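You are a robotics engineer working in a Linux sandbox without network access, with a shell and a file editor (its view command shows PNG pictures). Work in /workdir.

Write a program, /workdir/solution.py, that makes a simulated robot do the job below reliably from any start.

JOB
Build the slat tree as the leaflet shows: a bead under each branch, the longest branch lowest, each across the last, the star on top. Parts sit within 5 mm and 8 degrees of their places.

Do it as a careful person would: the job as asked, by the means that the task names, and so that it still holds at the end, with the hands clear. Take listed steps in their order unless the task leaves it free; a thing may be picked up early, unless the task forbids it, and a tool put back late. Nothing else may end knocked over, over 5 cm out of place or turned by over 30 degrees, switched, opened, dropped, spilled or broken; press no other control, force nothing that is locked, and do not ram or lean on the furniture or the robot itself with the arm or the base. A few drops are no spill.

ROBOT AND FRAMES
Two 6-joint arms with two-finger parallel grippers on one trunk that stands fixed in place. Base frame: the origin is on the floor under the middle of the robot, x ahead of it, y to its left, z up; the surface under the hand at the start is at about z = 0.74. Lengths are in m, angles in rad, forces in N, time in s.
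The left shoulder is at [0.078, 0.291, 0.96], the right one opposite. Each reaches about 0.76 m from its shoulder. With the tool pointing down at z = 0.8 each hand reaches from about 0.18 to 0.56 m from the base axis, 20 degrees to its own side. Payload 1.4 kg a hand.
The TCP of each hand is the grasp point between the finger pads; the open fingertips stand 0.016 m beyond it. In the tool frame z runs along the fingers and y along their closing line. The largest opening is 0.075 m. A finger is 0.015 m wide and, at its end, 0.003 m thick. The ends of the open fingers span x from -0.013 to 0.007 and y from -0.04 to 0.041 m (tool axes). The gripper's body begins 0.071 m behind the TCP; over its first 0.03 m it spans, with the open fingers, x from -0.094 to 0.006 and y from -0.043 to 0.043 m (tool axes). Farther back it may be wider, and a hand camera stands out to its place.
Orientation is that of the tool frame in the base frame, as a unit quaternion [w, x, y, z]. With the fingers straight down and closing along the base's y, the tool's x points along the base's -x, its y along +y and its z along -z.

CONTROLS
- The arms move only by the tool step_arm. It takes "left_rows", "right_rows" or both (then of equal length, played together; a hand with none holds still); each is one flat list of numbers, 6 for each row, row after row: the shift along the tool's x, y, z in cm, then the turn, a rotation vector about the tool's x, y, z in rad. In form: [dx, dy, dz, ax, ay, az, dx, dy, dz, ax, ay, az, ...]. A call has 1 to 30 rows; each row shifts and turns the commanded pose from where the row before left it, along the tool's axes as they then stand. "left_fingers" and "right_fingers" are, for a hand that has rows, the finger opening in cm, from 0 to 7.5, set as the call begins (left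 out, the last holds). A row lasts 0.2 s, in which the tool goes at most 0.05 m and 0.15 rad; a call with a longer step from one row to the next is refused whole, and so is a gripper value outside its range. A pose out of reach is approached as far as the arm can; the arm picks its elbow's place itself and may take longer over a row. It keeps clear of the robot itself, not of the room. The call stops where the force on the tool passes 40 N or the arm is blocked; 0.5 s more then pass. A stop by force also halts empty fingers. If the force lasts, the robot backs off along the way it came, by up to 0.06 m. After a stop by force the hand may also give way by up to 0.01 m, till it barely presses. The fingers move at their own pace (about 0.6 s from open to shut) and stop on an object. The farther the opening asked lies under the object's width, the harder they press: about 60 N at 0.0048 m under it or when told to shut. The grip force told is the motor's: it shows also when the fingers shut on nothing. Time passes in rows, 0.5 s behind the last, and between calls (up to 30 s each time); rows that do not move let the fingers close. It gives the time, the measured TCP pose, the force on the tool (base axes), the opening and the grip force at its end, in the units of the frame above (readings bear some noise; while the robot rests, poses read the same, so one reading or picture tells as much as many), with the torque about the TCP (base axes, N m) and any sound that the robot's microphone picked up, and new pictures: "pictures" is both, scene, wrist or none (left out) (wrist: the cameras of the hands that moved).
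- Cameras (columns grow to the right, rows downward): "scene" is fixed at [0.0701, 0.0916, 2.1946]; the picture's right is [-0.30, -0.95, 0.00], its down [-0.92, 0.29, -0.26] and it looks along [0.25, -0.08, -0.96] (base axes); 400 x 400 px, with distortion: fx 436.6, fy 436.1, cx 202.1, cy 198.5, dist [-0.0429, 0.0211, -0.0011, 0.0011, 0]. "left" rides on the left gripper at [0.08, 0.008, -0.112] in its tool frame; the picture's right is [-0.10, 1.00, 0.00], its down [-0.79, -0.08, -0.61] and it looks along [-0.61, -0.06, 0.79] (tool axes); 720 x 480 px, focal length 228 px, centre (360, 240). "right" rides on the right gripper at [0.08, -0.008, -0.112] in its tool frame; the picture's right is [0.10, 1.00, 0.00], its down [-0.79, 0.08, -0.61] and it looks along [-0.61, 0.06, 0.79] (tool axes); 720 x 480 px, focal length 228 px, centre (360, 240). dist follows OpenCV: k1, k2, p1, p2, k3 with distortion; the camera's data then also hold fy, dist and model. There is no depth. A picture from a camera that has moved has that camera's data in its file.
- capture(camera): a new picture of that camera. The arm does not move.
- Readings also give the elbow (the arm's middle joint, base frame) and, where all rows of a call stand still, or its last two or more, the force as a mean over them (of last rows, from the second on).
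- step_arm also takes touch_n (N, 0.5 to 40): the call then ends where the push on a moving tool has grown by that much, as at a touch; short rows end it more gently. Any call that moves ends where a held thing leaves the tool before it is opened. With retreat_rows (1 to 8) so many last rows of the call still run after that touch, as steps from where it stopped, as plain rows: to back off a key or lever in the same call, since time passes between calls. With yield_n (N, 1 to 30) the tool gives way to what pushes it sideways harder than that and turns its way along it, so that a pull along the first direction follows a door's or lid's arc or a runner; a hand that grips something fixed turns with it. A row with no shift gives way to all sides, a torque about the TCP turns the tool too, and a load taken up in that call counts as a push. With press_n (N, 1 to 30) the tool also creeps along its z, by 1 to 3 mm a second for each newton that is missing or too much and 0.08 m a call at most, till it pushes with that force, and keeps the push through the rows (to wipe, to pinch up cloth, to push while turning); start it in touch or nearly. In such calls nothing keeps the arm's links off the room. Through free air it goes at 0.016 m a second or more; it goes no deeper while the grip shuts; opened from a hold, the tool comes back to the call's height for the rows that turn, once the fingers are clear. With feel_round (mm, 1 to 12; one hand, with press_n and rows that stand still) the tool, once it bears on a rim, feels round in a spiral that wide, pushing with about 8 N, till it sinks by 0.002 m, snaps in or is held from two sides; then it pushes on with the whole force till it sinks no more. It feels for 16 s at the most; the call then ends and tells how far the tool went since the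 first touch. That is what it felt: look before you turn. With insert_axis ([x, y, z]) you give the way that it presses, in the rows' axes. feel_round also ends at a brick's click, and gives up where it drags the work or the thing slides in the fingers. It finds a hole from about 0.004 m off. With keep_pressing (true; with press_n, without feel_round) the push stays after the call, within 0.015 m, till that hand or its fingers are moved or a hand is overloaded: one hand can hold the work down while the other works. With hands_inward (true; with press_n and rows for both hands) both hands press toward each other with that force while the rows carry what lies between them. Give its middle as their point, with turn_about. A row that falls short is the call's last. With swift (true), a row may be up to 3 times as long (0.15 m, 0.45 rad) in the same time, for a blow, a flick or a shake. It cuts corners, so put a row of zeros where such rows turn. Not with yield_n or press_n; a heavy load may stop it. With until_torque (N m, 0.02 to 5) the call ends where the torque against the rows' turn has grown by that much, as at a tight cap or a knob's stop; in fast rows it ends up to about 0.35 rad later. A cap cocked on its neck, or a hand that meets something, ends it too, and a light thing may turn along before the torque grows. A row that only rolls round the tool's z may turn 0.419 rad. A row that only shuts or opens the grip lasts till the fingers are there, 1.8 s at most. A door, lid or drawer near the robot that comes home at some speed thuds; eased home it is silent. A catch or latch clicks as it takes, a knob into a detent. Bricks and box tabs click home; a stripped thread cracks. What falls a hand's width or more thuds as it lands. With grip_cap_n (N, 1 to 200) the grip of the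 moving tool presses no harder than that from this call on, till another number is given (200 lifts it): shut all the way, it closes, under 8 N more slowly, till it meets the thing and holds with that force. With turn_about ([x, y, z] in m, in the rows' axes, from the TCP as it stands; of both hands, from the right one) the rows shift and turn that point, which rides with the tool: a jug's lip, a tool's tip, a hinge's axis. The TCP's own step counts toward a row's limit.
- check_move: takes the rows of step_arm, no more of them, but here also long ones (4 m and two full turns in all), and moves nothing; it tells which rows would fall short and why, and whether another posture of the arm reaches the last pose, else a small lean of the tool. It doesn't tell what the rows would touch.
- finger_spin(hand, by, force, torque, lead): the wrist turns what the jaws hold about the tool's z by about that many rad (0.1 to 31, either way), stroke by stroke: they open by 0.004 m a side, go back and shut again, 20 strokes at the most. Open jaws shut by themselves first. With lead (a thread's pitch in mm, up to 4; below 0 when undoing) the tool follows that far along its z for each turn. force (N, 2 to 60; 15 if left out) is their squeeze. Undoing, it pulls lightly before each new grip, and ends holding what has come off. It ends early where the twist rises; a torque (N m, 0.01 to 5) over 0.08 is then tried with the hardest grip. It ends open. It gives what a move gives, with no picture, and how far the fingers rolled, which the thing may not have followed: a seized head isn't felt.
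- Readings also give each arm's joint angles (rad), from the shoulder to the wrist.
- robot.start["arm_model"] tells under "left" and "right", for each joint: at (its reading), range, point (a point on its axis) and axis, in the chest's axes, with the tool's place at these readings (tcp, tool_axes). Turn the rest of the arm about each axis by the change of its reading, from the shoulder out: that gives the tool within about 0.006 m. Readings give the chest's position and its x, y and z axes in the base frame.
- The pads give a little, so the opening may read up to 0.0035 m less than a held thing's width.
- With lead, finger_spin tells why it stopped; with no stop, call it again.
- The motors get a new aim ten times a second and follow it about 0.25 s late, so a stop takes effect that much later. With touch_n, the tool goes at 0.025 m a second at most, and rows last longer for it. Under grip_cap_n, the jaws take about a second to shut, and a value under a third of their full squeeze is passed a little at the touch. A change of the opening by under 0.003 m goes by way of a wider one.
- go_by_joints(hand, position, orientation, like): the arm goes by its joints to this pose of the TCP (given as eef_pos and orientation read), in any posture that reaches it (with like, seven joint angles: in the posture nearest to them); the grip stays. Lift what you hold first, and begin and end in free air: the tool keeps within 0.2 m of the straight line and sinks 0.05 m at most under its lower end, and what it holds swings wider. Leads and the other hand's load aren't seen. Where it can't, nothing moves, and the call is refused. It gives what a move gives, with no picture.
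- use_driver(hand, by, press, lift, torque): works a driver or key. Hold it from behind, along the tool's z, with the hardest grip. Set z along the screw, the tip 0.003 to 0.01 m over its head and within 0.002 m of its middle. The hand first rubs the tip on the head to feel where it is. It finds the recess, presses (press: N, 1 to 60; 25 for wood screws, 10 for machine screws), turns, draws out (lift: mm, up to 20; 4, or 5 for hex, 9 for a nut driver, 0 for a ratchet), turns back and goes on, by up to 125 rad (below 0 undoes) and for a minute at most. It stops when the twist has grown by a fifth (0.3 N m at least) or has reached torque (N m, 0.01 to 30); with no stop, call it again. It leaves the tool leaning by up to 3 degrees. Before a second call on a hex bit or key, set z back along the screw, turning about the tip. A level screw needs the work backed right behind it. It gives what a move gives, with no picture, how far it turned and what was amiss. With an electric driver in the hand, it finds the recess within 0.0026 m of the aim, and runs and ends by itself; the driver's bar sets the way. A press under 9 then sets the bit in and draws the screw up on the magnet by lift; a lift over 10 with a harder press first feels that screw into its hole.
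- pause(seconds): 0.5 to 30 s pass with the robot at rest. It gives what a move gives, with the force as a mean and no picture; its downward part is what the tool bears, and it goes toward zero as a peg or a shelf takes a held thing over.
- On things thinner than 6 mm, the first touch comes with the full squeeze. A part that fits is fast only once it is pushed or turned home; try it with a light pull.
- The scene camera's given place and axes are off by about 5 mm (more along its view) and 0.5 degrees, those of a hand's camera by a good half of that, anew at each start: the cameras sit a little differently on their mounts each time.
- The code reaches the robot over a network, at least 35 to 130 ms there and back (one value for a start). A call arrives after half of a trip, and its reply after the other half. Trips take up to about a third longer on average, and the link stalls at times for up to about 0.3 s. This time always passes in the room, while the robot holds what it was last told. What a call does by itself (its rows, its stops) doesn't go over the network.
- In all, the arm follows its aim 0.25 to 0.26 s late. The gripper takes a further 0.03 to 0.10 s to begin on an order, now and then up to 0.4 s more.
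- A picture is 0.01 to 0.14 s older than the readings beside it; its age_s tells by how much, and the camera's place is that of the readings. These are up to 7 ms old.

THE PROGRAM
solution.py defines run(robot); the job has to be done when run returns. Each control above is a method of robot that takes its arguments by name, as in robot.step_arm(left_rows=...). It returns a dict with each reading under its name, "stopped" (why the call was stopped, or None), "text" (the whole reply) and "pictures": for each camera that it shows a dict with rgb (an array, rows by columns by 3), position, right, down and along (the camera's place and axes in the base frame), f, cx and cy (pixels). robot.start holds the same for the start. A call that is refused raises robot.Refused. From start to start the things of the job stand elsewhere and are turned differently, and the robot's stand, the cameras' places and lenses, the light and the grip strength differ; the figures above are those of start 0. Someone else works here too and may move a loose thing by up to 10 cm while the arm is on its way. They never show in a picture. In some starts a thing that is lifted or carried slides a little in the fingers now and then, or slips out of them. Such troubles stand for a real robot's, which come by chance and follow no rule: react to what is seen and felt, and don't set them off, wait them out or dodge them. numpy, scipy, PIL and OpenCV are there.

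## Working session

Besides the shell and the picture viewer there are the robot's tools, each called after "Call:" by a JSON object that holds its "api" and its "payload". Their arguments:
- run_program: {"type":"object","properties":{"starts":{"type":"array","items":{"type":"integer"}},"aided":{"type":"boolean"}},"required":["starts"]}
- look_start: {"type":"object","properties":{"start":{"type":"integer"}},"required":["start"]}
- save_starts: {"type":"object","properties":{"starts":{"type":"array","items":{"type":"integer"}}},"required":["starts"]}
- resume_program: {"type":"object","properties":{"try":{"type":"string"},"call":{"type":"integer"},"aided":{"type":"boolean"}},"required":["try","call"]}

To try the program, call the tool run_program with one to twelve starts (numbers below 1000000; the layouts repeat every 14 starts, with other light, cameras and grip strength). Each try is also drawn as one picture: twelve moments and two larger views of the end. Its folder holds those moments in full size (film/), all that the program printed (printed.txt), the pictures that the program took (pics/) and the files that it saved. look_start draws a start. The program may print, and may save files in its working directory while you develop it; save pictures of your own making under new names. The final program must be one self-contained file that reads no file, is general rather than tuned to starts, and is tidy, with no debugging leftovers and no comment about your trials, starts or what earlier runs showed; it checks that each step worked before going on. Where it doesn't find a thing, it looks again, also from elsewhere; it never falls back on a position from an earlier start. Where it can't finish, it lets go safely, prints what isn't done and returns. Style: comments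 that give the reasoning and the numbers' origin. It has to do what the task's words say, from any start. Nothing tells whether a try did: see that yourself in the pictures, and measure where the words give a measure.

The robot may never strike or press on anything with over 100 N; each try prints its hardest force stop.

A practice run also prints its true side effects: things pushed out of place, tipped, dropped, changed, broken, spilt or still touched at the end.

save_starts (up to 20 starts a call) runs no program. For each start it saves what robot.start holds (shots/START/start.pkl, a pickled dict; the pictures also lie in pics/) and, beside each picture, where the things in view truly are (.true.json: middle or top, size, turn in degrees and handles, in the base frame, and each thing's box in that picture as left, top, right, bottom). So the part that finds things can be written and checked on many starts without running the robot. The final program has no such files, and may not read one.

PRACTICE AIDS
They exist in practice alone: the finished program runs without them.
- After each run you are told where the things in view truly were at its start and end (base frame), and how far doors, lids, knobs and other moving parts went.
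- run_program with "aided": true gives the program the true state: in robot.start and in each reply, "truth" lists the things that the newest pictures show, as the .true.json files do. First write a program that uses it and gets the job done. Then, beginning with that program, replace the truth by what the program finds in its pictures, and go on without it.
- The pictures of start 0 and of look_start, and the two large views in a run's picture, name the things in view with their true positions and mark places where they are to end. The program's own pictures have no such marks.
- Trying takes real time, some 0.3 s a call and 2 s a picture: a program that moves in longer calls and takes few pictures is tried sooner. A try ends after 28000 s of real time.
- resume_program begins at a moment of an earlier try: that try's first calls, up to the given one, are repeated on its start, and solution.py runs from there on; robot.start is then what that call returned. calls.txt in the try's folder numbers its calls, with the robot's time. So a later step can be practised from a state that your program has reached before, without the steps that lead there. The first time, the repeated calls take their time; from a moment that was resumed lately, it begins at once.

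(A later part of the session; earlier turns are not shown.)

```bash
cd /workdir && cat src/d_see.py src/e_scene.py
```

```text
# ---------------------------------------------------------------- seeing

VIEW_SPREAD = np.repeat([0.15 * DEG, 0.0006], 3)  # what the calibrated arm model leaves open
EDGE_NOISE = 0.4  # px


def tint(rgb):
    """log(R/G) and log(G/B): they tell colours apart however bright the light is."""
    logs = np.log(cv2.GaussianBlur(rgb.astype(np.float32), (0, 0), 0.6) + 4)
    return logs[..., :2] - logs[..., 1:]


def likeness(kind, maps):
    """From 0 to 1, how well pixels have a kind of part's colour.

    Against the grey table the tints are: branch -0.17, 0.28; bead 0.15, 0.25;
    stand 0.22, 0.33; trunk and bark 0.19, 0.16; star 0.24, 0.85.
    """
    red, yellow = maps[..., 1], maps[..., 2]
    if kind == "branch":
        return ramp(-red, 0.03, 0.13) * ramp(yellow, 0, 0.1)
    if kind == "star":
        return ramp(yellow, 0.3, 0.6) * ramp(red, 0.03, 0.1)
    if kind == "trunk":
        return ramp(red, 0.04, 0.15) * ramp(red - 0.62 * yellow, -0.02, 0.04)
    return ramp(red + 0.3 * yellow, 0.06, 0.18) * ramp(red - 0.36 * yellow, -0.01, 0.02)


def hull_of(pixels):
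    return cv2.convexHull(np.float32(pixels))[:, 0]


def summit(curves, at):
    """The places of the curves' peaks near these indices, between the samples."""
    at = at.clip(1, curves.shape[1] - 2)
    a, b, c = (curves[np.arange(len(at)), at + k] for k in (-1, 0, 1))
    return at + np.clip(0.5 * (a - c) / np.minimum(a - 2 * b + c, -1e-6), -1, 1)


def unhidden(eye, points, pieces):
    """Which of these points lie behind none of the pieces."""
    seen = np.ones(len(points), bool)
    if len(points) and pieces:
        rays = points - eye
        rays /= np.linalg.norm(rays, axis=1)[:, None]
        middles = np.array([apply(T, solid.middle) for solid, T in pieces]) - eye
        miss = (middles ** 2).sum(1) - (middles @ rays.T).max(1).clip(0) ** 2
        for (solid, T), squared in zip(pieces, miss):
            if squared < (solid.radius + 0.003) ** 2:
                back = inv(T)
                seen &= ~solid.hides(apply(back, eye), apply(back, points), 0.0012)
    return seen


class View(Estimate):
    """A hand camera's picture. Its pose T is that of the tool when it was taken."""

    def __init__(self, arm, picture, other):
        self.arm, self.posture = arm, arm.now
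        self.f, self.centre = picture["f"], np.array([picture["cx"], picture["cy"]]) - 0.5
        rgb = picture["rgb"]
        self.size = np.array(rgb.shape[1::-1])
        self.expect(np.eye(4), VIEW_SPREAD)
        self.other_arm = other.pieces(load=False)
        tints = tint(rgb)
        if arm.white is None:  # the camera's colour cast, from the table's brighter half
            u, v = self.pixels_of(box(np.arange(0.3, 0.7, 0.01), np.arange(-0.4, 0.4, 0.01), [TABLE_Z])).T
            light = rgb[v, u].max(1)
            arm.white = np.median(tints[v, u][(light > np.percentile(light[light < 235], 30)) & (light < 235)], 0)
        self.maps = np.dstack([rgb @ np.float32([0.299, 0.587, 0.114]), tints - arm.white])

    def update(self):
        super().update()
        self.tool = self.arm.true_tool(self.posture) @ self.local
        self.camera = self.tool @ self.arm.mount
        self.eye = self.camera[:3, 3]

    @property
    def T(self):
        return self.tool

    def levers(self):
        return {self: twists(self.T) * self.spread, self.arm: self.arm_levers}

    @cached_property
    def arm_levers(self):
        return self.arm.levers(self.posture)

    def camera_levers(self):
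        seat = twists(self.camera) * ERROR_SPREAD[-1]
        return {**self.levers(), self.arm: np.hstack([self.arm_levers[:, :-6], seat])}

    def ahead(self, points):
        return (points - self.eye) @ self.camera[:3, :3]

    def project(self, points):
        Q = self.ahead(points)
        return Q[..., :2] / np.maximum(Q[..., 2:], 1e-3) * self.f + self.centre

    def frames(self, pixels, border=4):
        return ((pixels > border) & (pixels < self.size - 1 - border)).all(-1)

    def pixels_of(self, points):
        pixels = self.project(points)
        return pixels[self.frames(pixels)].round().astype(int)

    def drop(self, pixels, z):
        """Where the pixels' rays meet the level z (far away for rays that rise)."""
        rays = np.c_[(np.atleast_2d(pixels) - self.centre) / self.f, np.ones(np.size(pixels) // 2)] @ self.camera[:3, :3].T
        return self.eye + rays * (self.eye[2] - z) / np.maximum(-rays[:, 2:], 1e-3)

    def robot(self):
        return hand_pieces(self.T, self.posture.opening, camera=False) + self.other_arm

    def cover(self, pieces, grow):
        """A mask of the pixels that the pieces cover, grown by so many pixels."""
        mask = np.zeros(self.maps.shape[:2], np.uint8)
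        for solid, T in pieces:
            points = apply(T, np.vstack([solid.corners, solid.dots]))
            points = points[self.ahead(points)[:, 2] > 0.005]
            if len(points):
                cv2.fillConvexPoly(mask, np.int32(hull_of(self.project(points)).round()), 1)
        return cv2.dilate(mask, np.ones((2 * grow + 1,) * 2)) > 0

    def along(self, corners, gap=2.5):
        """Points every few pixels on the corners' outline, and its outward normals in the picture."""
        depth, pixels = self.ahead(corners)[:, 2], self.project(corners)
        if depth.min() < 0.01:
            return np.zeros((0, 3)), np.zeros((0, 2))
        a = cv2.convexHull(np.float32(pixels), returnPoints=False)[:, 0]
        b = np.roll(a, -1)
        sides = pixels[b] - pixels[a]
        lengths = np.linalg.norm(sides, axis=1) + 1e-9
        ends = np.cumsum(lengths)
        spots = np.arange(gap / 2, ends[-1], max(gap, ends[-1] / 400))
        k = np.searchsorted(ends, spots)
        a, b, share = a[k], b[k], 1 - (ends[k] - spots) / lengths[k]
        share = share * depth[a] / (share * depth[a] + (1 - share) * depth[b])
        points = corners[a] + (corners[b] - corners[a]) * share[:, None]
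        inside = self.frames(self.project(points))
        return points[inside], (sides[k, ::-1] * [1, -1] / lengths[k, None])[inside]

    def edges(self, kind, pixels, normals, reach):
        """Search along the normals for a part's edge; gives the edge's pixels and where there was one.

        Colour tells which edge is the part's, but is blurred; brightness then tells its exact place.
        """
        steps = np.arange(-reach - 3, reach + 3.1, 0.5)
        lines = pixels[:, None] + normals[:, None] * steps[:, None]
        profiles = sum(cv2.remap(self.maps, np.float32(lines + normals[:, None, ::-1] * [side, -side]), None,
                                 cv2.INTER_CUBIC, borderMode=cv2.BORDER_REPLICATE) for side in (-1, 0, 1)) / 3
        steps, each = steps[6:-6], np.arange(len(pixels))
        slope = profiles[:, 7:-5, 0] - profiles[:, 5:-7, 0]
        if kind in ("dark", "light"):
            slope = slope if kind == "dark" else -slope
            best = slope.argmax(1)
            found = (slope[each, best] > 8) & (best > 0) & (best < len(steps) - 1)
            place = summit(slope, best)
        else:
            total = np.cumsum(likeness(kind, profiles), axis=1)
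            fall = (total[:, 5:-7] - total[:, :-12] - total[:, 11:-1] + total[:, 6:-6]) / 5
            rough = (fall - 0.1 * abs(steps) / reach).argmax(1)
            found, slope = fall[each, rough] > 0.35, abs(slope)
            # Before a thing of its own colour, a step of a sixth in brightness has to do; grain stays under that.
            alike = (total[:, 5:-7] - total[:, :-12] > 3) & (total[:, 11:-1] - total[:, 6:-6] > 3)
            contrast = alike * slope / (profiles[:, 6:-6, 0] + 20) * (1 - 0.3 * abs(steps) / reach)
            rough, found = np.where(found, rough, contrast.argmax(1)), found | (contrast.max(1) > 0.08)
            best = (slope * np.exp(-0.5 * ((steps - steps[rough, None]) / 1.3) ** 2)).argmax(1)
            place = np.where(slope[each, best] > 5, summit(slope, best), summit(fall, rough))
        return pixels + normals * (steps[0] + 0.5 * place)[:, None], found


class Marks:
    """Points of a thing (its own axes) and the pixels where a view shows them.

    Only the miss along each normal counts. Neighbours on an outline err alike, so
    many of them weigh little more than a few.
    """

    def __init__(self, view, thing, points, pixels, normals, noise, sought=np.zeros((0, 3)), circular=False, kind=None):
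        self.view, self.thing, self.points, self.pixels, self.normals = view, thing, points, pixels, normals
        self.noise, self.sought, self.circular, self.kind = noise, sought, circular, kind
        self.weight = (1 + len(points) / 10) ** -0.7 / noise ** 2

    def misses(self):
        return ((self.view.project(apply(self.thing.T, self.points)) - self.pixels) * self.normals).sum(1)

    def hits(self):
        return np.exp(-0.5 * self.misses() ** 2)

    def equations(self):
        """Normal equations for a small motion of the thing against the camera; far misses weigh little."""
        view, misses, T = self.view, self.misses(), self.thing.T
        points = apply(T, self.points)
        Q = view.ahead(points)
        pull = np.c_[self.normals, -(self.normals * Q[:, :2]).sum(1) / Q[:, 2]] * view.f / Q[:, 2:]
        pull = pull @ view.camera[:3, :3].T
        J = np.c_[np.cross(points, pull), pull, misses]
        if self.circular:  # a circle tells nothing about a turn round its axis
            J[:, :3] -= np.outer(J[:, :6] @ twists(T)[:, 2], T[:3, 2])
        weights = self.weight / (1 + (misses / (2 * self.noise)) ** 2)
        common = weights @ J  # blur moves all of an outline in or out: that much tells nothing
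        both = (J.T * weights) @ J - np.outer(common, common) / (weights.sum() + EDGE_NOISE ** -2)
        return both[:6, :6], both[:6, 6]


def agreement(marks, thing, beyond=0.0):
    """The share of a thing's visible outline that the pictures bear out, and that outline's size.

    With beyond, only what lies farther than that from its middle counts.
    """
    mine = [m for m in marks if m.thing is thing]
    sought = sum((np.linalg.norm(m.sought, axis=1) > beyond).sum() for m in mine)
    return sum(m.hits() @ (np.linalg.norm(m.points, axis=1) > beyond) for m in mine) / max(sought, 1), sought


def borne_out(marks, part):
    """Whether a part is where it should be: then it shows 0.5 to 0.9 of its outline, else under 0.2.

    A slat that has moved along itself still shows its sides, so its ends must show too.
    """
    ends, size = agreement(marks, part, abs(part.shape.corners).max() - BRANCH_POINT)
    return agreement(marks, part)[0] > 0.3 and (ends > 0.25 or size < 8)


def fit(marks, free, rounds=3):
    """Gauss-Newton: change the free estimates (arms before views) till the marks agree."""
    ends = np.cumsum([len(e.x) for e in free])
    columns = {e: np.arange(end - len(e.x), end) for e, end in zip(free, ends)}
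    for _ in range(rounds):
        H, g = np.eye(ends[-1]), np.concatenate([e.x for e in free])
        for m in marks:
            levers = m.thing.levers()
            for e, lever in m.view.camera_levers().items():
                levers[e] = levers.get(e, 0) - lever
            used = [e for e in levers if e in columns]
            if used and len(m.points):
                A, b = m.equations()
                L, at = np.hstack([levers[e] for e in used]), np.concatenate([columns[e] for e in used])
                H[np.ix_(at, at)] += L.T @ A @ L
                g[at] += L.T @ b
        step = np.linalg.solve(H, g)
        for e in free:
            e.x = e.x - step[columns[e]]
            e.update()


def trace(view, part, scene, reach):
    """Marks on a part's outline and rims, sought within so many pixels of where it should be."""
    T, shape = part.T, part.shape
    if not view.frames(view.project(apply(T, shape.dots))).any():
        return []
    eye = apply(inv(T), view.eye)
    hiders = view.robot() + [piece for p in scene if p is not part for piece in p.pieces()]
    lines = [(solid.corners, shape.kind) for solid in shape.solids]
    flattened = view.f * (abs(eye[2]) - shape.height / 2) / (eye @ eye)  # px for 1 m on its top face
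    lines += [(rim * [1, 1, np.sign(eye[2])], kind) for rim, kind in shape.rims if np.ptp(rim[:, 0]) * flattened > 3.5]
    marks = []
    for corners, kind in lines:
        points, normals = view.along(apply(T, corners))
        seen, own = unhidden(view.eye, points, hiders), apply(inv(T), points)
        for solid in shape.solids:
            if kind == shape.kind and solid.corners is not corners:
                seen &= ~solid.hides(eye, 2 * own - eye, 0.0002)
        if seen.any():
            pixels, found = view.edges(kind, view.project(points[seen]), normals[seen],
                                       reach if kind == shape.kind else min(reach, 3))
            rough = 0.001 * view.f / norm(eye) * (shape is STAND and kind != "dark")  # the bark is uneven
            marks.append(Marks(view, part, own[seen][found], pixels[found], normals[seen][found],
                               max(EDGE_NOISE, reach / 5, rough), own[seen], len(corners) >= 16, kind))
    return marks


def trace_fingers(view, reach):
    """Marks on the black fingers' outline: they tell how the camera sits on the hand."""
    spans = ((0.1, 0.85, 10), (0.2, 0.9, 8), (0.4, 0.6, 3), (0.3, 0.7, 3), (0.1, 1, 14))
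    line = FINGER_LINE + [0, view.posture.opening / 2, 0]
    points, ways = (np.array(column) for column in zip(
        *((a + (b - a) * share, b - a) for a, b, span in zip(line, line[1:], spans) for share in np.linspace(*span))))
    points, ways = np.vstack([points, points * [1, -1, 1]]), np.vstack([ways, ways * [-1, 1, -1]])
    pixels = view.project(apply(view.T, points))
    normals = (view.project(apply(view.T, points + ways / 100)) - pixels)[:, ::-1] * [-1, 1]
    normals /= np.linalg.norm(normals, axis=1)[:, None]
    pixels, found = view.edges("dark", pixels, normals, reach)
    return Marks(view, view, points[found], pixels[found], normals[found], max(EDGE_NOISE, reach / 5))


def match(views, parts, scene, free, reaches):
    """Trace the parts and fit, seeking more narrowly each time; gives the last marks."""
    for reach in reaches:
        marks = [m for view in views for part in parts for m in trace(view, part, scene, reach)]
        fit(marks, free, 2)
    return marks


def lying(shape, rest, yaw, xy, floor):
    """The pose of a part that lies in one of its ways, its length along yaw."""
    turn, height = shape.rests[rest]
    return pose(rot_z(yaw) @ turn, [*xy, floor + height])


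def guesses(view, outline, shapes, fallen):
    """For a blob's outline: the shapes and poses that could show so, each with its overlap."""
    floor = TABLE_Z + TRAY_FLOOR / 2
    xy, (length, width), angle = cv2.minAreaRect(np.float32(view.drop(outline, floor + 0.007)[:, :2]))
    yaw, area = (angle + 90 * (width > length)) * DEG, cv2.contourArea(outline)
    if norm(xy - view.eye[:2]) > min(0.55, 3.5 * (view.eye[2] - floor)):
        return
    for shape in shapes:
        for rest in range(len(shape.rests) if fallen else 1):
            turns = 12 if shape is STAR or (shape is BEAD and rest) else 1
            for turn in np.arange(turns) * math.pi * (1 + rest) / turns:
                T = lying(shape, rest, yaw + turn, xy, floor)
                for _ in range(2):
                    model = hull_of(view.project(apply(T, shape.corners)))
                    if not 0.4 < cv2.contourArea(model) / area < 2.5:
                        break
                    spots = [view.drop(o, T[2, 3]) for o in (outline, model)]
                    T = shifted(T, np.subtract(*((s.min(0) + s.max(0)) / 2 for s in spots)))
                else:
                    model = hull_of(view.project(apply(T, shape.corners)))
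                    common = cv2.intersectConvexConvex(outline, model)[0]
                    yield common / (area + cv2.contourArea(model) - common), Part(shape, T)


def sightings(view, shapes, known=(), fallen=False):
    """Parts of these shapes that lie in plain view, other than the known ones, with their scores."""
    blind = view.cover(view.robot(), 2)
    taken = view.cover([piece for p in known for piece in p.pieces()], 2)
    seen = []
    for kind in sorted({shape.kind for shape in shapes}):
        mask = np.uint8((likeness(kind, view.maps) > 0.5) & (view.maps[..., 0] > 12) & ~taken)
        mask = cv2.morphologyEx(mask, cv2.MORPH_OPEN, cv2.getStructuringElement(cv2.MORPH_CROSS, (3, 3)))
        for contour in cv2.findContours(mask, cv2.RETR_EXTERNAL, cv2.CHAIN_APPROX_NONE)[0]:
            contour = contour[:, 0]
            if cv2.contourArea(contour) < 25 or not view.frames(contour, 1).all() or blind[tuple(contour.T[::-1])].any():
                continue
            outline = hull_of(np.vstack([contour + d for d in ((0.5, 0), (-0.5, 0), (0, 0.5), (0, -0.5))]))
            options = guesses(view, outline, {shape for shape in shapes if shape.kind == kind}, fallen)
            scored = []
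            for overlap, part in sorted(options, key=lambda option: -option[0])[:3]:
                if overlap > 0.55:
                    marks = match([view], [part], known, [part.loosen(0.005, 0.15, 0.004, 0.05)], (4, 3, 2))
                    scored.append((agreement(marks, part)[0], part))
            seen += sorted((s for s in scored if s[0] > 0.55), key=lambda s: -s[0])[:1]
    return seen


# ---------------------------------------------------------------- the table

def wall(a, b, thickness, height):
    return Solid(*(box((x - thickness / 2, x + thickness / 2), (y - thickness / 2, y + thickness / 2), (0, height))
                   for x, y, _ in (a, b)))


def ring(corners):
    return list(zip(corners, np.roll(corners, -1, axis=0)))


def dotted(corners, count):
    return np.vstack([np.linspace(a, b, count, endpoint=False) for a, b in ring(corners)]).round(5)


def tray_corners(grow):
    return np.c_[np.add(TRAY_HALF, grow) * [[1, 1], [-1, 1], [-1, -1], [1, -1]], [TRAY_RIM - 0.004] * 4]


TRAY = Shape("tray", [wall(a, b, 0.008, TRAY_RIM) for a, b in ring(tray_corners(0))])
TRAY_EDGES = np.vstack([dotted(tray_corners(grow), 12) for grow in (-0.003, 0.003)])
# The leaflet's board is 0.42 m wide and 0.265 m high and leans back on an easel.
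BOARD_CORNERS = np.array([[0, 0.21, 0], [0.153, 0.21, 0.265], [0.153, -0.21, 0.265], [0, -0.21, 0]])
BOARD = Shape("leaflet", [Solid(BOARD_CORNERS, BOARD_CORNERS * [0, 1, 0] + [0.193, 0, 0])])
CELL = 0.003  # of the plan views
PLAN = np.dstack(np.meshgrid(np.arange(0.05, 1.05, CELL), np.arange(-0.8, 0.8, CELL)))


class EdgeMap:
    """Finds the grey fixtures: only where their edges truly are do all pictures have edges."""

    def __init__(self, views):
        self.edges = {}
        for view in views:
            light = np.log(cv2.GaussianBlur(view.maps[..., 0], (0, 0), 1.0) + 10)
            self.edges[view] = np.where(view.cover(view.robot(), 3), np.nan, ramp(np.hypot(*np.gradient(light)), 0.015, 0.08))

    def at(self, points):
        """The pictures' mean edge strength at a table of points; nearer views count more."""
        total, weights = 0, 3.0
        for view, edges in self.edges.items():
            values = cv2.remap(edges, np.float32(view.project(points)), None, cv2.INTER_LINEAR, borderValue=math.nan)
            weight = np.isfinite(values) / (((points - view.eye) ** 2).sum(2) + 0.05)
            total, weights = total + weight * np.nan_to_num(values), weights + weight
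        return np.float32(total / weights)

    def near(self, T, points):
        """The best pose for points on a thing's edges, within 4 mm and a degree of T."""
        poses = [T @ pose(rot_z(turn * DEG / 2), [x / 1000, y / 1000, 0])
                 for x, y, turn in product(range(-4, 5), range(-4, 5), range(-2, 3))]
        return poses[self.at(np.array([apply(P, points) for P in poses])).mean(1).argmax()]

    def find(self, points, yaws, count):
        """The best poses on the table for points on a thing's edges."""
        pad, (rows, columns) = 100, PLAN.shape[:2]
        levels = {z: np.pad(self.at(np.insert(PLAN, 2, TABLE_Z + z, axis=2)), pad) for z in set(points[:, 2])}
        best, best_yaw = np.zeros((rows, columns)), np.zeros((rows, columns))
        for yaw in yaws:
            cells = pad + np.round(points @ rot_z(yaw).T / CELL).astype(int)
            score = sum(levels[z][j:j + rows, i:i + columns] for (i, j, _), z in zip(cells, points[:, 2])) / len(points)
            best_yaw[score > best] = yaw
            best = np.maximum(best, score)
        found = []
        while len(found) < count and best.max() > 0.3:
            at = np.unravel_index(best.argmax(), best.shape)
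            found.append(self.near(pose(rot_z(best_yaw[at]), [*PLAN[at], TABLE_Z]), points))
            best[np.linalg.norm(PLAN - PLAN[at], axis=2) < 0.26] = 0
        return found


class Scene:
    """What is known of the things on the table."""

    def __init__(self):
        self.parts, self.trays, self.fixtures, self.area = [], [], [], None
        self.lost_at = []  # places where parts went out of sight

    @property
    def things(self):
        return self.parts + self.fixtures

    def all(self, shape):
        return [part for part in self.parts if part.shape is shape]

    def missing(self):
        return [shape for shape in dict.fromkeys(KIT) if len(self.all(shape)) < KIT.count(shape)]

    def chart(self, views, arms):
        """Find the things and both arms' errors together, from views in many postures."""
        for reach in (10, 5, 3, 2):
            fingers = [trace_fingers(view, reach) for view in views[:6]]
            fit(fingers, arms + views)
        # At first, two views may show a thing 10 cm apart. So the things that can't be mixed
        # up come first, and the beads last, when the arms are nearly calibrated.
        self.gather(views, arms, fingers, [STAND, TRUNK, STAR], 0.15)
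        self.gather(views, arms, fingers, [STAND, TRUNK, STAR] + BRANCHES, 0.06)
        for part in self.gather(views, arms, fingers, KIT, 0.02):
            self.admit(part, views)
        for reach in (3, 2):
            self.refine(views, arms, fingers, reach, 0.003)
        edges = EdgeMap(views)
        self.trays = edges.find(TRAY_EDGES, np.arange(-90, 90) * DEG, 2)
        self.refine(views, arms, fingers, 2, 0.0004)
        self.trays = [edges.near(T, TRAY_EDGES) for T in self.trays]
        self.fixtures = [Part(TRAY, T) for T in self.trays]
        self.fixtures += [Part(BOARD, T) for T in edges.find(dotted(BOARD_CORNERS, 6), np.arange(-60, 61) * DEG, 1)]
        self.area = hull_of(np.vstack([apply(thing.T, thing.shape.corners)[:, :2] for thing in self.things]))
        self.fixtures.append(Part(CHEST, np.eye(4)))

    def gather(self, views, arms, fingers, shapes, gate):
        """Take sightings within a gate for one part, and fit the arms to that; gives the best borne out parts first."""
        spots = {}
        for score, new, view in sorted(((*seen, view) for view in views for seen in sightings(view, shapes)),
                                       key=lambda sighting: -sighting[0]):
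            pixel = view.project(new.T[:3, 3])
            near = [p for p in spots if p.shape is new.shape and norm(p.xy - new.xy) < gate]
            part = min(near, key=lambda p: norm(p.xy - new.xy)) if near else self.lay(new).loosen(0.1, 0, 0.003)
            spots.setdefault(part, []).append((score, view, np.array([pixel, pixel])))
        for noise in (15, 6, 2.5, 1):
            marks = [(score, Marks(view, part, np.zeros((2, 3)), pixels, np.eye(2), noise))
                     for part, seen in spots.items() for score, view, pixels in seen]
            fit(fingers + [m for _, m in marks], arms + views + list(spots))
        return sorted(spots, key=lambda part: -sum((score - 0.5) * m.hits().sum() for score, m in marks if m.thing is part))

    def admit(self, part, views):
        """Add a part if the kit lacks it and the views bear it out. Stand and star are tried at several turns."""
        if part.shape not in self.missing() or any(norm(p.T[:3, 3] - part.T[:3, 3]) < 0.02 for p in self.parts):
            return
        results, T = [], part.T
        for turn in np.arange(0, part.shape.period - 0.01, 30 * DEG) if part.shape in (STAND, STAR) else [0]:
            part.expect(pose(rot_z(turn) @ T[:3, :3], T[:3, 3])).loosen(0.005, 0.3, 0.003)
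            marks = match(views, [part], self.things, [part], (3, 2, 2))
            results.append((agreement(marks, part)[0], agreement([m for m in marks if m.kind == "dark"], part)[0], part.T))
        score, hole, T = max(results, key=lambda result: result[0])
        if score > 0.5 and (hole > 0.5 or part.shape is not BEAD):  # a ball is no bead
            self.parts.append(part.expect(T))

    def notice(self, view, tree):
        """Forget loose parts that are plainly gone from a view, and add missing ones that it shows."""
        for part in [p for p in self.parts if p not in tree and not p.parent and norm(p.T[:3, 3] - view.eye) < 0.4]:
            score, size = agreement(trace(view, part, self.things, 3), part)
            if score < 0.08 and size > 15:
                LOG('GONE', part.shape.name, part.xy, score, size)
                self.parts.remove(part)
        for score, part in sorted(sightings(view, self.missing(), self.parts, True), key=lambda sighting: -sighting[0]):
            if self.on_table(part.xy, -0.15):
                self.admit(self.lay(part), [view])
                LOG('sighted', part.shape.name, score, part in self.parts, part.T[:3, 3] * 1e3, yaw_of(part.T) / DEG, part.T[2, :3])

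    def refine(self, views, arms, fingers, reach, rise):
        marks = [m for view in views for part in self.parts for m in trace(view, part, self.things, reach)]
        fit(fingers + marks, arms + views + [self.lay(part).loosen(0.02, 0.3, rise) for part in self.parts], 4)

    def on_table(self, xy, margin=0.02):
        """Between the things that lay there at first, there surely is table."""
        return cv2.pointPolygonTest(self.area, tuple(map(float, xy)), True) > margin

    def floor(self, xy, shape):
        """The height of what a part of this shape lies on at this place."""
        for stand in self.all(STAND):
            if shape is not STAND and norm(xy - stand.xy) < STAND_RADIUS:
                return stand.T[2, 3] + STAND_HEIGHT / 2
        if not self.trays:
            return TABLE_Z + TRAY_FLOOR / 2
        on_tray = any((abs(apply(inv(tray), np.r_[xy, 0])[:2]) < TRAY_HALF).all() for tray in self.trays)
        return TABLE_Z + TRAY_FLOOR * on_tray

    def lay(self, part):
        """Put a part's pose level on the floor, in the way of lying that is nearest to it."""
        R = part.T[:3, :3]
        rest = min(range(len(part.shape.rests)), key=lambda k: norm(R[2] - part.shape.rests[k][0][2]))
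        yaw = yaw_of(R @ part.shape.rests[rest][0].T)
        return part.expect(lying(part.shape, rest, yaw, part.xy, self.floor(part.xy, part.shape)))
```

```bash
cd /workdir && cat src/f_move.py
```

```text
# ---------------------------------------------------------------- moving

FRICTION_LAG = np.array([1.5, 4.5, 3, 10, 9, 9]) / 1000  # rad by which each joint trails its aim
ROW_SHIFT, ROW_TURN = 0.04, 0.12  # four fifths of what a row may go
SHUT, OPEN = 0.0, 0.075
# Hand poses (x, y, z, yaw toward the middle, lean) that show the whole table and turn every
# joint widely. They stay over the tallest loose part and short of the leaflet.
SURVEY = ((0.30, 0.17, 0.98, 0, 0), (0.37, 0.25, 0.99, 0, 10), (0.29, 0.42, 0.97, 0, 0),
          (0.47, 0.45, 1.00, 20, 20), (0.48, 0.30, 0.97, 70, 5), (0.45, 0.14, 1.00, 80, 40),
          (0.50, 0.15, 1.00, 0, 40), (0.45, 0.14, 0.88, 35, 30), (0.50, 0.33, 0.90, 0, 20),
          (0.36, 0.42, 0.91, -70, 15), (0.26, 0.28, 0.95, 80, 0))


class Mishap(Exception):
    """A step did not work; it is taken up anew after a fresh look."""


class Room:
    """The obstacles about an arm."""

    def __init__(self, things, pieces=()):
        pieces = [piece for thing in things for piece in thing.pieces()] + list(pieces)
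        self.solids = [(solid, inv(T), apply(T, solid.dots)) for solid, T in pieces]
        self.low = np.array([dots.min(0) for _, _, dots in self.solids])
        self.high = np.array([dots.max(0) for _, _, dots in self.solids])

    def clearance(self, pieces, enough=0.02, stop=0.0):
        """The pieces' least distance from the obstacles, as far as it lies between stop and enough."""
        least = enough
        for solid, T in pieces:
            dots = apply(T, solid.dots)
            gaps = np.maximum(self.low - dots.max(0), dots.min(0) - self.high).max(1)
            for k in np.flatnonzero(gaps < least):
                other, back, its_dots = self.solids[k]
                least = min(least, other.clearance(apply(back, dots)), solid.clearance(apply(inv(T), its_dots)))
                if least < stop:
                    return least
        return least

    def clear(self, pieces, margin):
        return self.clearance(pieces, margin, margin) >= margin


def lowest(pieces):
    return min((solid.corners @ T[2, :3]).min() + T[2, 3] for solid, T in pieces)


def apart(a, b):
    """About how far the hand goes between two postures: each joint's turn times its usual lever."""
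    return norm((b - a) * [0.55, 0.45, 0.4, 0.25, 0.2, 0.12])


def joint_line(a, b):
    """Postures from a (left out) to b, the hand going about 12 mm from one to the next."""
    return list(np.linspace(a, b, 2 + int(apart(a, b) / 0.012))[1:])


def route(arm, goal, room, berth):
    """The corners of a way to a posture that gives everything a berth (less near its ends), or None.

    From both ends, straight legs are tried toward random postures till they meet.
    """
    def free(q):
        margin = min(berth, *(gap + 0.12 * apart(q, end) for end, gap in ends))
        pieces, tool = arm.pieces(q), arm.frames(q)[-1]
        return (lowest(pieces) > TABLE_Z + TRAY_FLOOR + margin and apart(arm.solve(tool)[0], q) < 1e-3
                and tool[0, 3] > 0.1 and arm.body_room(q) > tightest and room.clear(pieces, margin))

    def grow(ways, to):
        way = min(ways, key=lambda way: apart(way[-1], to) + 0.05 * len(way))
        line = joint_line(way[-1], to)
        steps = list(takewhile(free, line))
        if len(steps) < len(line):
            steps = steps[:-2]
        ways.append(way + steps[-1:])
        return ways[-1]

    start, random = arm.now.q, np.random.default_rng(0)
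    ends = [(q, min(room.clearance(arm.pieces(q), stop=-1), lowest(arm.pieces(q)) - TABLE_Z - TRAY_FLOOR) - 0.003)
            for q in (start, goal)]
    tightest = min(0, arm.body_room(start), arm.body_room(goal)) - 0.002
    sides = [[start]], [[goal]]
    for n, spread in enumerate(np.linspace(0, 1, 200) ** 0.5):
        via = start + (goal - start) * random.uniform() + 0.7 * spread * (random.normal(size=6) - [0, 1, 0, 0, 0, 0])
        here = grow(sides[n % 2], via.clip(arm.limits[:, 0] + 0.02, arm.limits[:, 1] - 0.02))
        there = grow(sides[1 - n % 2], here[-1])
        if apart(here[-1], there[-1]) < 1e-6:
            rest, corners = (here + there[-2::-1])[::-1 if n % 2 else 1], []
            while len(rest) > 1:  # leave out needless corners
                rest = rest[next(k for k in range(len(rest) - 1, 0, -1)
                                 if k == 1 or all(map(free, joint_line(rest[0], rest[k])))):]
                corners.append(rest[0])
            return corners
    return None


class Rig:
    """Moves both arms by their true, calibrated poses, and takes their pictures."""

    def __init__(self, robot):
        self.robot, self.scene = robot, Scene()
        self.arms = [Arm(name, robot.start) for name in ("left", "right")]

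    def other(self, arm):
        return self.arms[arm is self.arms[0]]

    def read(self, reply):
        for arm in self.arms:
            arm.now = Posture(arm, reply)
            arm.now.lag = arm.solve(arm.aim)[0] - arm.now.q

    def play(self, ways, fingers=None, **options):
        """One call through these postures for each arm. Each joint is aimed ahead by its friction."""
        aims = {arm: arm.aim for arm in ways}
        for arm, way in ways.items():
            rows, last = [], arm.now.q
            for q in way:
                arm.heading, last = np.clip(arm.heading + (q - last) / (FRICTION_LAG / 2 + 0.001), -1, 1), q
                aim = shifted(arm.frames(q + FRICTION_LAG * arm.heading)[-1], arm.trim)
                step, aims[arm] = inv(aims[arm]) @ aim, aim
                arm.trim *= math.exp(-norm(step[:3, 3]) / 0.25)  # 0.25 m away, it says little
                rows += np.r_[100 * step[:3, 3], rotvec(step[:3, :3])].tolist()
            options[arm.name + "_rows"] = rows or [0.0] * (6 if fingers is None else 24)
            if fingers is not None:
                options[arm.name + "_fingers"] = 100 * min(fingers, OPEN)
        reply = self.robot.step_arm(**options)
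        for arm in ways:
            arm.aim = aims[arm]
        self.read(reply)
        LOG('HEARD', reply.get('heard')) if reply.get('heard') else 0
        if reply["stopped"] or any(norm(arm.aim - arm.now.read) > 0.12 or norm((arm.aim - arm.now.read)[:3, 3]) > 0.025
                                   for arm in ways):
            for arm in ways:
                self.hold_still(arm)
            raise Mishap(reply["stopped"] or "an arm fell short of its way")
        return reply

    def hold_still(self, arm):
        """At the start or after a stop, only a move to a stated pose tells what is commanded: the one where the tool is."""
        arm.aim = arm.now.read
        x, y, z, w = Rotation.from_matrix(arm.aim[:3, :3]).as_quat()
        self.read(self.robot.go_by_joints(hand=arm.name, position=arm.aim[:3, 3].tolist(),
                                          orientation=[w, x, y, z], like=np.insert(arm.now.q, 2, 0).tolist()))

    def grip(self, arm, opening, force=200):
        self.play({arm: []}, opening, grip_cap_n=force)

    def follow(self, ways, pace=1.0, fingers=None):
        """Go along finely spaced postures, starting and ending gently."""
        courses = {}
        for arm, way in ways.items():
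            way = np.array([arm.now.q, *way])
            tools = [arm.frames(q)[-1] for q in way]
            rows = [max(norm(B[:3, 3] - A[:3, 3]) / ROW_SHIFT, norm(B[:3, :3] - A[:3, :3]) / 2 ** 0.5 / ROW_TURN) + 1e-9
                    for A, B in zip(tools, tools[1:])]
            courses[arm] = way, np.r_[0, np.cumsum(rows)] / pace
        longest = max(rows[-1] for _, rows in courses.values())
        calls = math.ceil(longest / 26)
        count = math.ceil(longest / calls) + min(4, math.ceil(2 * longest))
        speeds = np.minimum(np.minimum(np.arange(count) + 1, np.arange(count)[::-1] + 0.5), 4)
        for call in range(calls):
            shares = (call + np.cumsum(speeds) / speeds.sum()) / calls
            self.play({arm: np.array([np.interp(shares * rows[-1], rows, joint) for joint in way.T]).T
                       for arm, (way, rows) in courses.items()}, fingers)

    def glide(self, arm, *tools, pace=0.25):
        """Move the tool along straight lines through these poses."""
        way = [arm.motors_for(T) for A, B in zip((arm.tool, *tools), tools) for T in between(A, B, 0.005)]
        if way[-1][1] < 0:
            raise Mishap(f"a pose is out of the {arm.name} arm's reach")
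        self.follow({arm: [q for q, leeway in way if leeway >= 0]}, pace)

    def correct(self, arm, miss):
        """Learn from a miss in free air: half of it is a steady offset, the rest is chance."""
        arm.trim = np.clip(arm.trim - miss / 2, -0.009, 0.009)

    def settle(self, arm, tool):
        """Take up what friction and sag leave, till the pads are within 1.7 mm of their place."""
        for _ in range(4):
            miss = apply(arm.tool, PAD) - apply(tool, PAD)
            LOG('settle', miss * 1e3)
            if norm(miss) < 0.0017:
                return
            self.correct(arm, miss)
            self.glide(arm, tool)

    def room(self, arm, *left_out, alone=False):
        things = [t for t in self.scene.things if t not in left_out and all(t is not a.held for a in self.arms)]
        return Room(things, () if alone else self.other(arm).pieces())

    def travel(self, arm, tool, fingers=None, may_ask=True):
        """Go to a pose through free air, round whatever is in the way; the other arm may be asked to leave."""
        for berth, pace, ask in ((0.025, 1, False), (0.012, 0.4, False), (0.012, 0.4, may_ask)):
            if ask:
                self.rest(self.other(arm), may_ask=False)
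            corners = route(arm, arm.motors_for(tool)[0], self.room(arm), berth)
            if corners:
                break
        else:
            raise Mishap(f"the {arm.name} arm has no free way")
        for q in corners:
            self.follow({arm: joint_line(arm.now.q, q)}, pace * (0.7 if arm.held else 1.0))
        if fingers is not None and abs(fingers - arm.now.opening) > 0.001:
            self.grip(arm, fingers)

    def rest(self, arm, may_ask=True):
        self.travel(arm, pose(hand_axes(0, 15 * DEG), [0.3, 0.42 * arm.side, 0.98]), may_ask=may_ask)

    def make_way(self, arm, tools):
        """Send the other arm to its rest if it is near these poses."""
        room = Room([], self.other(arm).pieces())
        if not all(room.clear(arm.pieces(arm.motors_for(T)[0]), 0.04) for T in tools):
            self.rest(self.other(arm))

    def look(self, *arms):
        """A view from each of these hands, at rest."""
        reply = self.play({arm: [] for arm in arms}, pictures="wrist")
        views = [View(arm, reply["pictures"][arm.name], self.other(arm)) for arm in arms]
        for view in views:
            if view.arm.held:
                view.arm.held.parent = view
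        return views

    def viewpoints(self, arm, points, hiders, room, distance, slope):
        """Free hand poses that show the points, nearest to that distance and downward slope first."""
        target, options = points.mean(0), []
        for yaw, farther, steeper, up in product(np.arange(-180, 180, 20) * DEG, (0, 0.05, 0.12, 0.2),
                                                 np.array([0, -12, 15]) * DEG, np.array([15, 32, 48]) * DEG):
            # "up" is the target's angle from the fingers' direction; the fingertips are at 30 degrees.
            R = hand_axes(yaw, math.pi / 2 - slope - steeper - up)
            eye = target - (distance + farther) * (rot_z(yaw) @ rot_y(slope + steeper))[:, 0]
            tool = pose(R, eye - R @ arm.mount[:3, 3])
            q, spare = arm.motors_for(tool)
            if spare > 0.08:
                options.append((8 * farther + 2 * abs(steeper) + 0.3 * norm(q - arm.now.q), q, tool, eye))
        for _, q, tool, eye in sorted(options, key=lambda option: option[0]):
            hand = hand_pieces(tool, OPEN)
            if (lowest(hand) > TABLE_Z + 0.03 and unhidden(eye, points, hiders + hand[:-2]).mean() > 0.8
                    and room.clear(arm.pieces(q) + hand, 0.03)):
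                yield tool

    def survey(self):
        views = [View(arm, self.robot.start["pictures"][arm.name], self.other(arm)) for arm in self.arms]
        for arm in self.arms:
            self.hold_still(arm)
        for n, (x, y, z, yaw, lean) in enumerate(SURVEY):
            goals = {arm: pose(hand_axes(-arm.side * yaw * DEG, lean * DEG), [x, arm.side * y, z]) for arm in self.arms}
            # Open and nearly shut fingers hide different parts of the table.
            self.follow({arm: joint_line(arm.now.q, arm.motors_for(T)[0]) for arm, T in goals.items()},
                        fingers=OPEN if n % 3 == 1 else 0.01)
            views += self.look(*self.arms)
        self.scene.chart(views, self.arms)
```

```bash
cd /workdir && cat src/g_plan.py
```

```text
# ---------------------------------------------------------------- planning

PAD = np.array([-0.002, 0, 0.008])  # the middle of the pads' last 15 mm, in tool axes
FLOOR_GAP = 0.002  # under the fingertips at a grip
LIFT = 0.016  # straight up from the table: clears a tray's rim
ARRIVAL, HOVER = 0.02, 0.007  # between a part and the tip or hole, when it arrives and when it is lined up
RELEASE, RETREAT = 0.012, 0.045  # how far the fingers open, and then draw back, at the tree
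MAX_DROP = 0.072  # a part may slide down the trunk's last bit: from under a hand's width it lands softly
LEANS = np.array([-40, -28, -15, 0, 15, 28, 36, 42, 47, 52, 58, 64]) * DEG


def pinches(shape, T):
    """Where two fingers can hold a part: middle, closing line (its own axes) and width."""
    x, y, z = np.eye(3)
    if shape is BEAD:
        level = math.atan2(T[2, 0], -T[2, 1])
        turns = np.arange(0, 180, 15) * DEG if abs(T[2, 2]) > 0.97 else [level]
        return [(0 * z, rot_z(turn) @ x, BEAD_WIDTH) for turn in turns]
    if shape is STAR:  # on its faces, or on its two side points
        return [(0.004 * z, y, STAR_WIDTH), (0.011 * z, x, 0.055)]
    if shape is TRUNK:
        return [(along * z, line, TRUNK_WIDTH) for along in np.linspace(-0.04, 0.04, 5) for line in (x, y)]
    # Held 28 mm from its hole, a branch keeps the trunk clear of the gripper's body.
    end = shape.length / 2 - BRANCH_POINT - 0.006
    return [(side * along * x, y, BRANCH_WIDTH) for along in {min(end, 0.028), min(end, 0.05), end} for side in (-1, 1)]


def symmetries(shape):
    """The turns that leave a part looking the same."""
    flips = [np.eye(3)] if shape is STAR else [np.eye(3), rot_x(math.pi)]
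    return [pose(rot_z(turn) @ flip) for flip in flips for turn in np.arange(0, 6.28, shape.period or 15 * DEG)]


def raised(T, by):
    return shifted(T, by * UP)


def backed(tool, by):
    return shifted(tool, -by * tool[:3, 2])


def lean_of(tool):
    return math.atan2(-tool[2, 0], -tool[2, 2])


def strain(arm, *tools):
    """A cost that grows as these poses near the arm's limits; infinite beyond them."""
    cost = 0
    for tool in tools:
        room = arm.motors_for(tool)[1]
        if room < 0.025:
            return math.inf
        cost = max(cost, 0.08 / room)
    return cost


class Grip:
    """A way for an arm to hold a part; local is the part's pose in tool axes."""

    def __init__(self, arm, shape, local, width, cost=0.0):
        self.arm, self.shape, self.local, self.width, self.cost = arm, shape, local, width, cost

    def tool(self, T):
        return T @ inv(self.local)

    def rise(self, T):
        """How much higher the fingers have to be to clear what the part lies on; infinite if the camera is too low."""
        hand = hand_pieces(self.tool(T), self.width + 0.01)
        rise = max(0, apply(T, self.shape.corners)[:, 2].min() + FLOOR_GAP - lowest(hand[:6]))
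        return rise if lowest(hand[6:]) + rise > TABLE_Z + TRAY_FLOOR + 0.004 else math.inf

    def squeeze(self, opening):
        """A cost for fingers that pass the part closely."""
        return 40 * max(0, self.width + 0.02 - opening)

    def approach(self, T):
        """The tool's poses on its way to the part, the grip last."""
        tool = raised(self.tool(T), min(self.rise(T), 0.004))
        return [backed(raised(tool, LIFT), 0.04 if self.shape is STAR else 0.025), raised(tool, LIFT), tool]

    def opening(self, T, room):
        """The widest opening with which the hand gets at the part past its neighbours, or None."""
        way = self.approach(T)
        if strain(self.arm, *way) < math.inf and room.clear(self.arm.pieces(self.arm.motors_for(way[-1])[0])[:3], 0.015):
            for spare in (0.022, 0.014, 0.009):
                opening = min(self.width + spare, OPEN)
                hands = [hand_pieces(tool, opening) for tool in way[::-1]]
                if not all(room.clear(hand[6:], 0.006) for hand in hands):
                    break
                if all(room.clear(hand[:6], margin) for hand, margin in zip(hands, (0.0015, 0.002, 0.006))):
                    return opening
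        return None


def grips(arms, shape, T):
    """All grips on a part at this pose that are in reach and keep the hand off the floor."""
    found = []
    for (middle, line, width), sign in product(pinches(shape, T), (-1, 1)):
        across = sign * T[:3, :3] @ line
        if abs(across[2]) > 0.5:
            continue
        level = rot_z(math.atan2(-across[0], across[1])) @ rot_x(math.asin(across[2]))
        for lean in LEANS:
            R = level @ hand_axes(0, lean)
            tool = pose(R, apply(T, middle) - R @ PAD)
            costs = {arm: strain(arm, tool) for arm in arms}
            rise = Grip(None, shape, inv(tool) @ T, width).rise(T) if min(costs.values()) < math.inf else math.inf
            if rise < 0.008:  # half of the pads' length
                found += [Grip(arm, shape, inv(raised(tool, rise)) @ T, width, cost + 10 * norm(middle) + 10 * width)
                          for arm, cost in costs.items() if cost < math.inf]
    return found


class Seat:
    """A part's place in the tree: its poses there, and how far it slides along the trunk to get there."""

    def __init__(self, base, shape, height, slide, turns):
        self.base, self.shape, self.slide = base, shape, slide
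        self.locals = [pose(rot_z(turn), height * UP) @ S for turn in turns for S in symmetries(shape)]
        self.known = {}

    def pose(self, local, above=0.0):
        return self.base.T @ raised(local, above)

    def recall(self, method, grip, local, *more):
        """Many grips end in the same hand pose; each of these is worked out only once."""
        key = method, grip.arm, *grip.tool(local).round(3).flat
            self.known[key] = method(grip, local, *more)

    def strain(self, grip, local):
        """The cost of reaching the seat with this grip; infinite where it can't."""
        high, low = (grip.tool(self.pose(local, above)) for above in (self.slide + ARRIVAL, 0))
        between_fingers = self.shape.kind == "branch" and grip.local[2, 3] < PAD[2]
        if between_fingers or low[2, 2] > 0.3 or lean_of(low) < 0:
            return math.inf
        return strain(grip.arm, high, low, backed(low, RETREAT))

    def drop(self, grip, local, room):
        """How far above the seat the hand has to let go; infinite where that is too far."""
        reached = math.inf
        for above in np.linspace(self.slide + HOVER, 0, 2 + int(self.slide / 0.008)):
            tool = grip.tool(self.pose(local, above))
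            links = grip.arm.pieces(grip.arm.motors_for(tool)[0])[:3]
            hand, away = (hand_pieces(T, grip.width + RELEASE) for T in (tool, backed(tool, RETREAT)))
            if not (room.clear(hand[:6], 0.0005) and room.clear(hand[6:] + away + links, 0.004)
                    and lowest(hand) > TABLE_Z + 0.01):
                break
            reached = above
        allowed = 0 if self.shape in (TRUNK, STAR) else min(max(self.slide - 0.025, 0), MAX_DROP)
        return reached if reached <= allowed else math.inf


Plan = namedtuple("Plan", "cost part grip goal")


def cheapest(plans):
    return min(filter(None, plans), key=lambda plan: plan.cost, default=None)


def first(plans):
    return next(filter(None, plans), None)


def plan_mount(rig, part, T, seat, held=None):
    """The best way to take the part from pose T into the tree, or None; the goal is its pose on the seat's base."""
    room = rig.room(None, part, alone=True)
    options = []
    for grip, local in product([held] if held else grips(rig.arms, part.shape, T), seat.locals):
        cost = seat.recall(seat.strain, grip, local)
        if cost < (2.0 if held else 1.0):  # leaves some degrees for lining up
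            options.append((grip.cost + cost + abs(lean_of(grip.tool(seat.pose(local))) - 45 * DEG), grip, local))
    openings, best = {held: OPEN}, Plan(math.inf, part, None, None)
    for cost, grip, local in sorted(options, key=lambda option: option[0]):
        if cost > best.cost - 0.2:
            break
        if openings.get(grip, True):
            cost += 3 * seat.recall(seat.drop, grip, local, room)
            if cost < best.cost and grip not in openings:
                openings[grip] = grip.opening(T, room)
            if openings.get(grip):
                best = cheapest([best, Plan(cost + grip.squeeze(openings[grip]), part, grip, local)])
    return best if best.grip else None


def open_grips(arms, shape, T, room):
    """The grips that get past the neighbours, each with its cost, about the cheapest first."""
    for grip in sorted(grips(arms, shape, T), key=lambda grip: grip.cost):
        opening = grip.opening(T, room)
        if opening:
            yield grip, grip.cost + grip.squeeze(opening)


def free_poses(rig, part):
    """Random poses in which the part can be put down well clear of the other things, each with either side up."""
    scene, shape, random = rig.scene, part.shape, np.random.default_rng(0)
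    stand = scene.all(STAND)[0]
    rooms = rig.room(None, part, alone=True), rig.room(None, part, stand, alone=True)
    flips = [S for S in symmetries(shape) if S[0, 0] > 0.999]
    for n in range(1500):
        # On the stand's rim a bead lies high enough for a flat grip, which takes it all down the trunk.
        high = shape is BEAD and n % 2
        xy = stand.xy + 0.044 * rot_z(random.uniform(0, 6.28))[:2, 0] if high else random.uniform((0.25, -0.5), (0.62, 0.5))
        T = lying(shape, n % 2 if shape is STAR else 0, random.uniform(0, 6.28), xy, scene.floor(xy, shape))
        if scene.on_table(xy) and rooms[high].clear(shape.pieces(T), 0.015):
            yield [T @ S for S in flips]


def plan_shift(rig, part, T, seat, held=None):
    """The best way to put the part down at a goal from which either hand can mount it (if there is a seat), or None."""
    def put_downs():
        for goals in free_poses(rig, part) if takes else ():
            options = [Plan(cost + strain(grip.arm, grip.tool(goal)) + norm(goal[:2, 3] - T[:2, 3]), part, grip, goal)
                       for (grip, cost), goal in product(takes, goals) if grip.tool(goal)[2, 2] < 0]
            for plan in sorted(options, key=lambda plan: plan.cost)[:3]:
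                opening = plan.grip.rise(plan.goal) < 0.004 and plan.grip.opening(plan.goal, room)
                if opening:
                    yield plan._replace(cost=plan.cost + plan.grip.squeeze(opening))
                    break

    room = rig.room(None, part, alone=True)
    takes = [(held, 0)] if held else list(islice(open_grips(rig.arms, part.shape, T, room), 24))
    if not seat:
        return first(put_downs())
    pairs = ((plan, plan_mount(rig, part, plan.goal, seat)) for plan in islice(put_downs(), 80))
    return cheapest(islice((plan._replace(cost=plan.cost + onward.cost) for plan, onward in pairs if onward), 6))


def tips(arms, shape, T, point, sink):
    """Poses, as grips, that set a corner of the shut fingertips at a point, or into a hole there; the best first."""
    found = []
    for yaw, lean, roll in product(np.arange(0, 360, 15) * DEG, np.arange(25, 61, 7) * DEG, np.arange(0, 360, 20) * DEG):
        R = hand_axes(yaw, lean) @ rot_z(roll)
        corner, *sides = FINGER_LINE[[3, 1, 4] if R[2, 0] < 0 else [4, 3, 5]] * [1, 0, 1] @ R.T
        slope = min((side - corner)[2] / norm(side - corner) for side in sides)
        if slope > 0.33:
            # In a hole the corner sinks by about 7 mm times this sine; 2.5 mm more press with some 4 N.
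            tool = pose(R, point - corner - sink * (0.007 * slope + 0.0025) * UP)
            found += [Grip(arm, shape, inv(tool) @ T, 0, strain(arm, tool, raised(tool, ARRIVAL)) - 3 * slope) for arm in arms]
    return sorted((tip for tip in found if tip.cost < math.inf), key=lambda tip: tip.cost)


def tip_passes(tip, T, goal, room):
    """Whether the shut hand can come down at T, go straight to the goal and rise."""
    for P in [T, goal, raised(T, ARRIVAL), raised(goal, ARRIVAL)] + between(T, goal, 0.01):
        tool = tip.tool(P)
        hand = hand_pieces(tool, SHUT)
        if not (strain(tip.arm, tool) < math.inf and lowest(hand[6:]) > TABLE_Z + 0.012 and room.clear(hand[:6], 0.002)
                and room.clear(hand[6:] + tip.arm.pieces(tip.arm.motors_for(tool)[0])[:3], 0.006)):
            return False
    return True


def drag_way(rig, shape, T, room, longest):
    """The poses on the shortest free way over the table to a place where the part is easy to grip."""
    gap = min(0.005, room.clearance(shape.pieces(T), stop=-1) - 0.002)
    queue, tried = [(0, [(0, 0)])], set()
    while queue and queue[0][0] < longest:
        length, cells = heapq.heappop(queue)
        if cells[-1] not in tried:
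            tried.add(cells[-1])
            way = [shifted(T, rot_z(yaw_of(T)) @ [*cell, 0] * 0.015) for cell in cells]
            if length and not (rig.scene.on_table(way[-1][:2, 3], 0) and room.clear(shape.pieces(way[-1]), gap)):
                continue
            if length > 0.02 and any(cost < 1.2 for _, cost in islice(open_grips(rig.arms, shape, way[-1], room), 3)):
                return way
            for step in product((-1, 0, 1), repeat=2):
                heapq.heappush(queue, (length + 0.015 * norm(step), cells + [tuple(np.add(cells[-1], step))]))
    return []


def plan_drag(rig, part):
    """For a part that no hand can grip: the first straight pull, by its hole, toward a better place, or None."""
    shape, T, room = part.shape, part.T, rig.room(None, part, alone=True)
    way = drag_way(rig, shape, T, room, 0.5)[:9] if shape.rims and abs(T[2, 2]) > 0.9 else []
    if way:
        gap = min(room.clearance(shape.pieces(P), 0.005, -1) for P in way) - 0.002
        hooks = [tip for tip in tips(rig.arms, shape, T, T[:3, 3] + shape.height / 2 * UP, True) if tip_passes(tip, T, T, room)]
        for goal in way[:0:-1]:
            if all(room.clear(shape.pieces(P), gap) for P in between(T, goal, 0.01)):
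                for hook in hooks:
                    if tip_passes(hook, T, goal, room):
                        return Plan(hook.cost, part, hook, goal)
    return None


def plan_turn(rig, part):
    """For a long part that can't be dragged either: a push at one end that swings it to a better place, or None."""
    shape, T, room = part.shape, part.T, rig.room(None, part, alone=True)
    half = T[:3, 2] * TRUNK_LENGTH / 2 if shape is TRUNK else T[:3, 0] * shape.length / 2
    gap, itself = min(0.005, room.clearance(shape.pieces(T), stop=-1) - 0.002), Room([part])
    for angle, end in product(np.array([35, -35, 25, -25, 15, -15]) * DEG, (half, -half) if half.any() else ()):
        # Pushed three quarters of the way out, a slat turns about a point halfway out on its other side.
        spot, pivot = T[:3, 3] + 0.75 * end, T[:3, 3] - 0.5 * end
        swings = [pose(rot_z(share * angle), pivot) @ pose(p=-pivot) for share in np.linspace(0.2, 1, 5)]
        if all(room.clear(shape.pieces(S @ T), gap) for S in swings) and drag_way(rig, shape, swings[-1] @ T, room, 0.08):
            ahead = np.sign(angle) * np.cross(UP, end) / norm(end)
            for behind in (0.014, 0.02, 0.026):  # a leaning finger meets the top edge some 10 mm before its tip would
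                goal = shifted(T, apply(swings[-1], spot) - spot + (behind - 0.01) * ahead)
                for tip in tips(rig.arms, shape, T, spot - (shape.width / 2 + behind) * ahead - 0.002 * UP, False):
                    if itself.clear(hand_pieces(tip.tool(T), SHUT), 0.002) and tip_passes(tip, T, goal, room):
                        return Plan(tip.cost, part, tip, goal)
    return None
```

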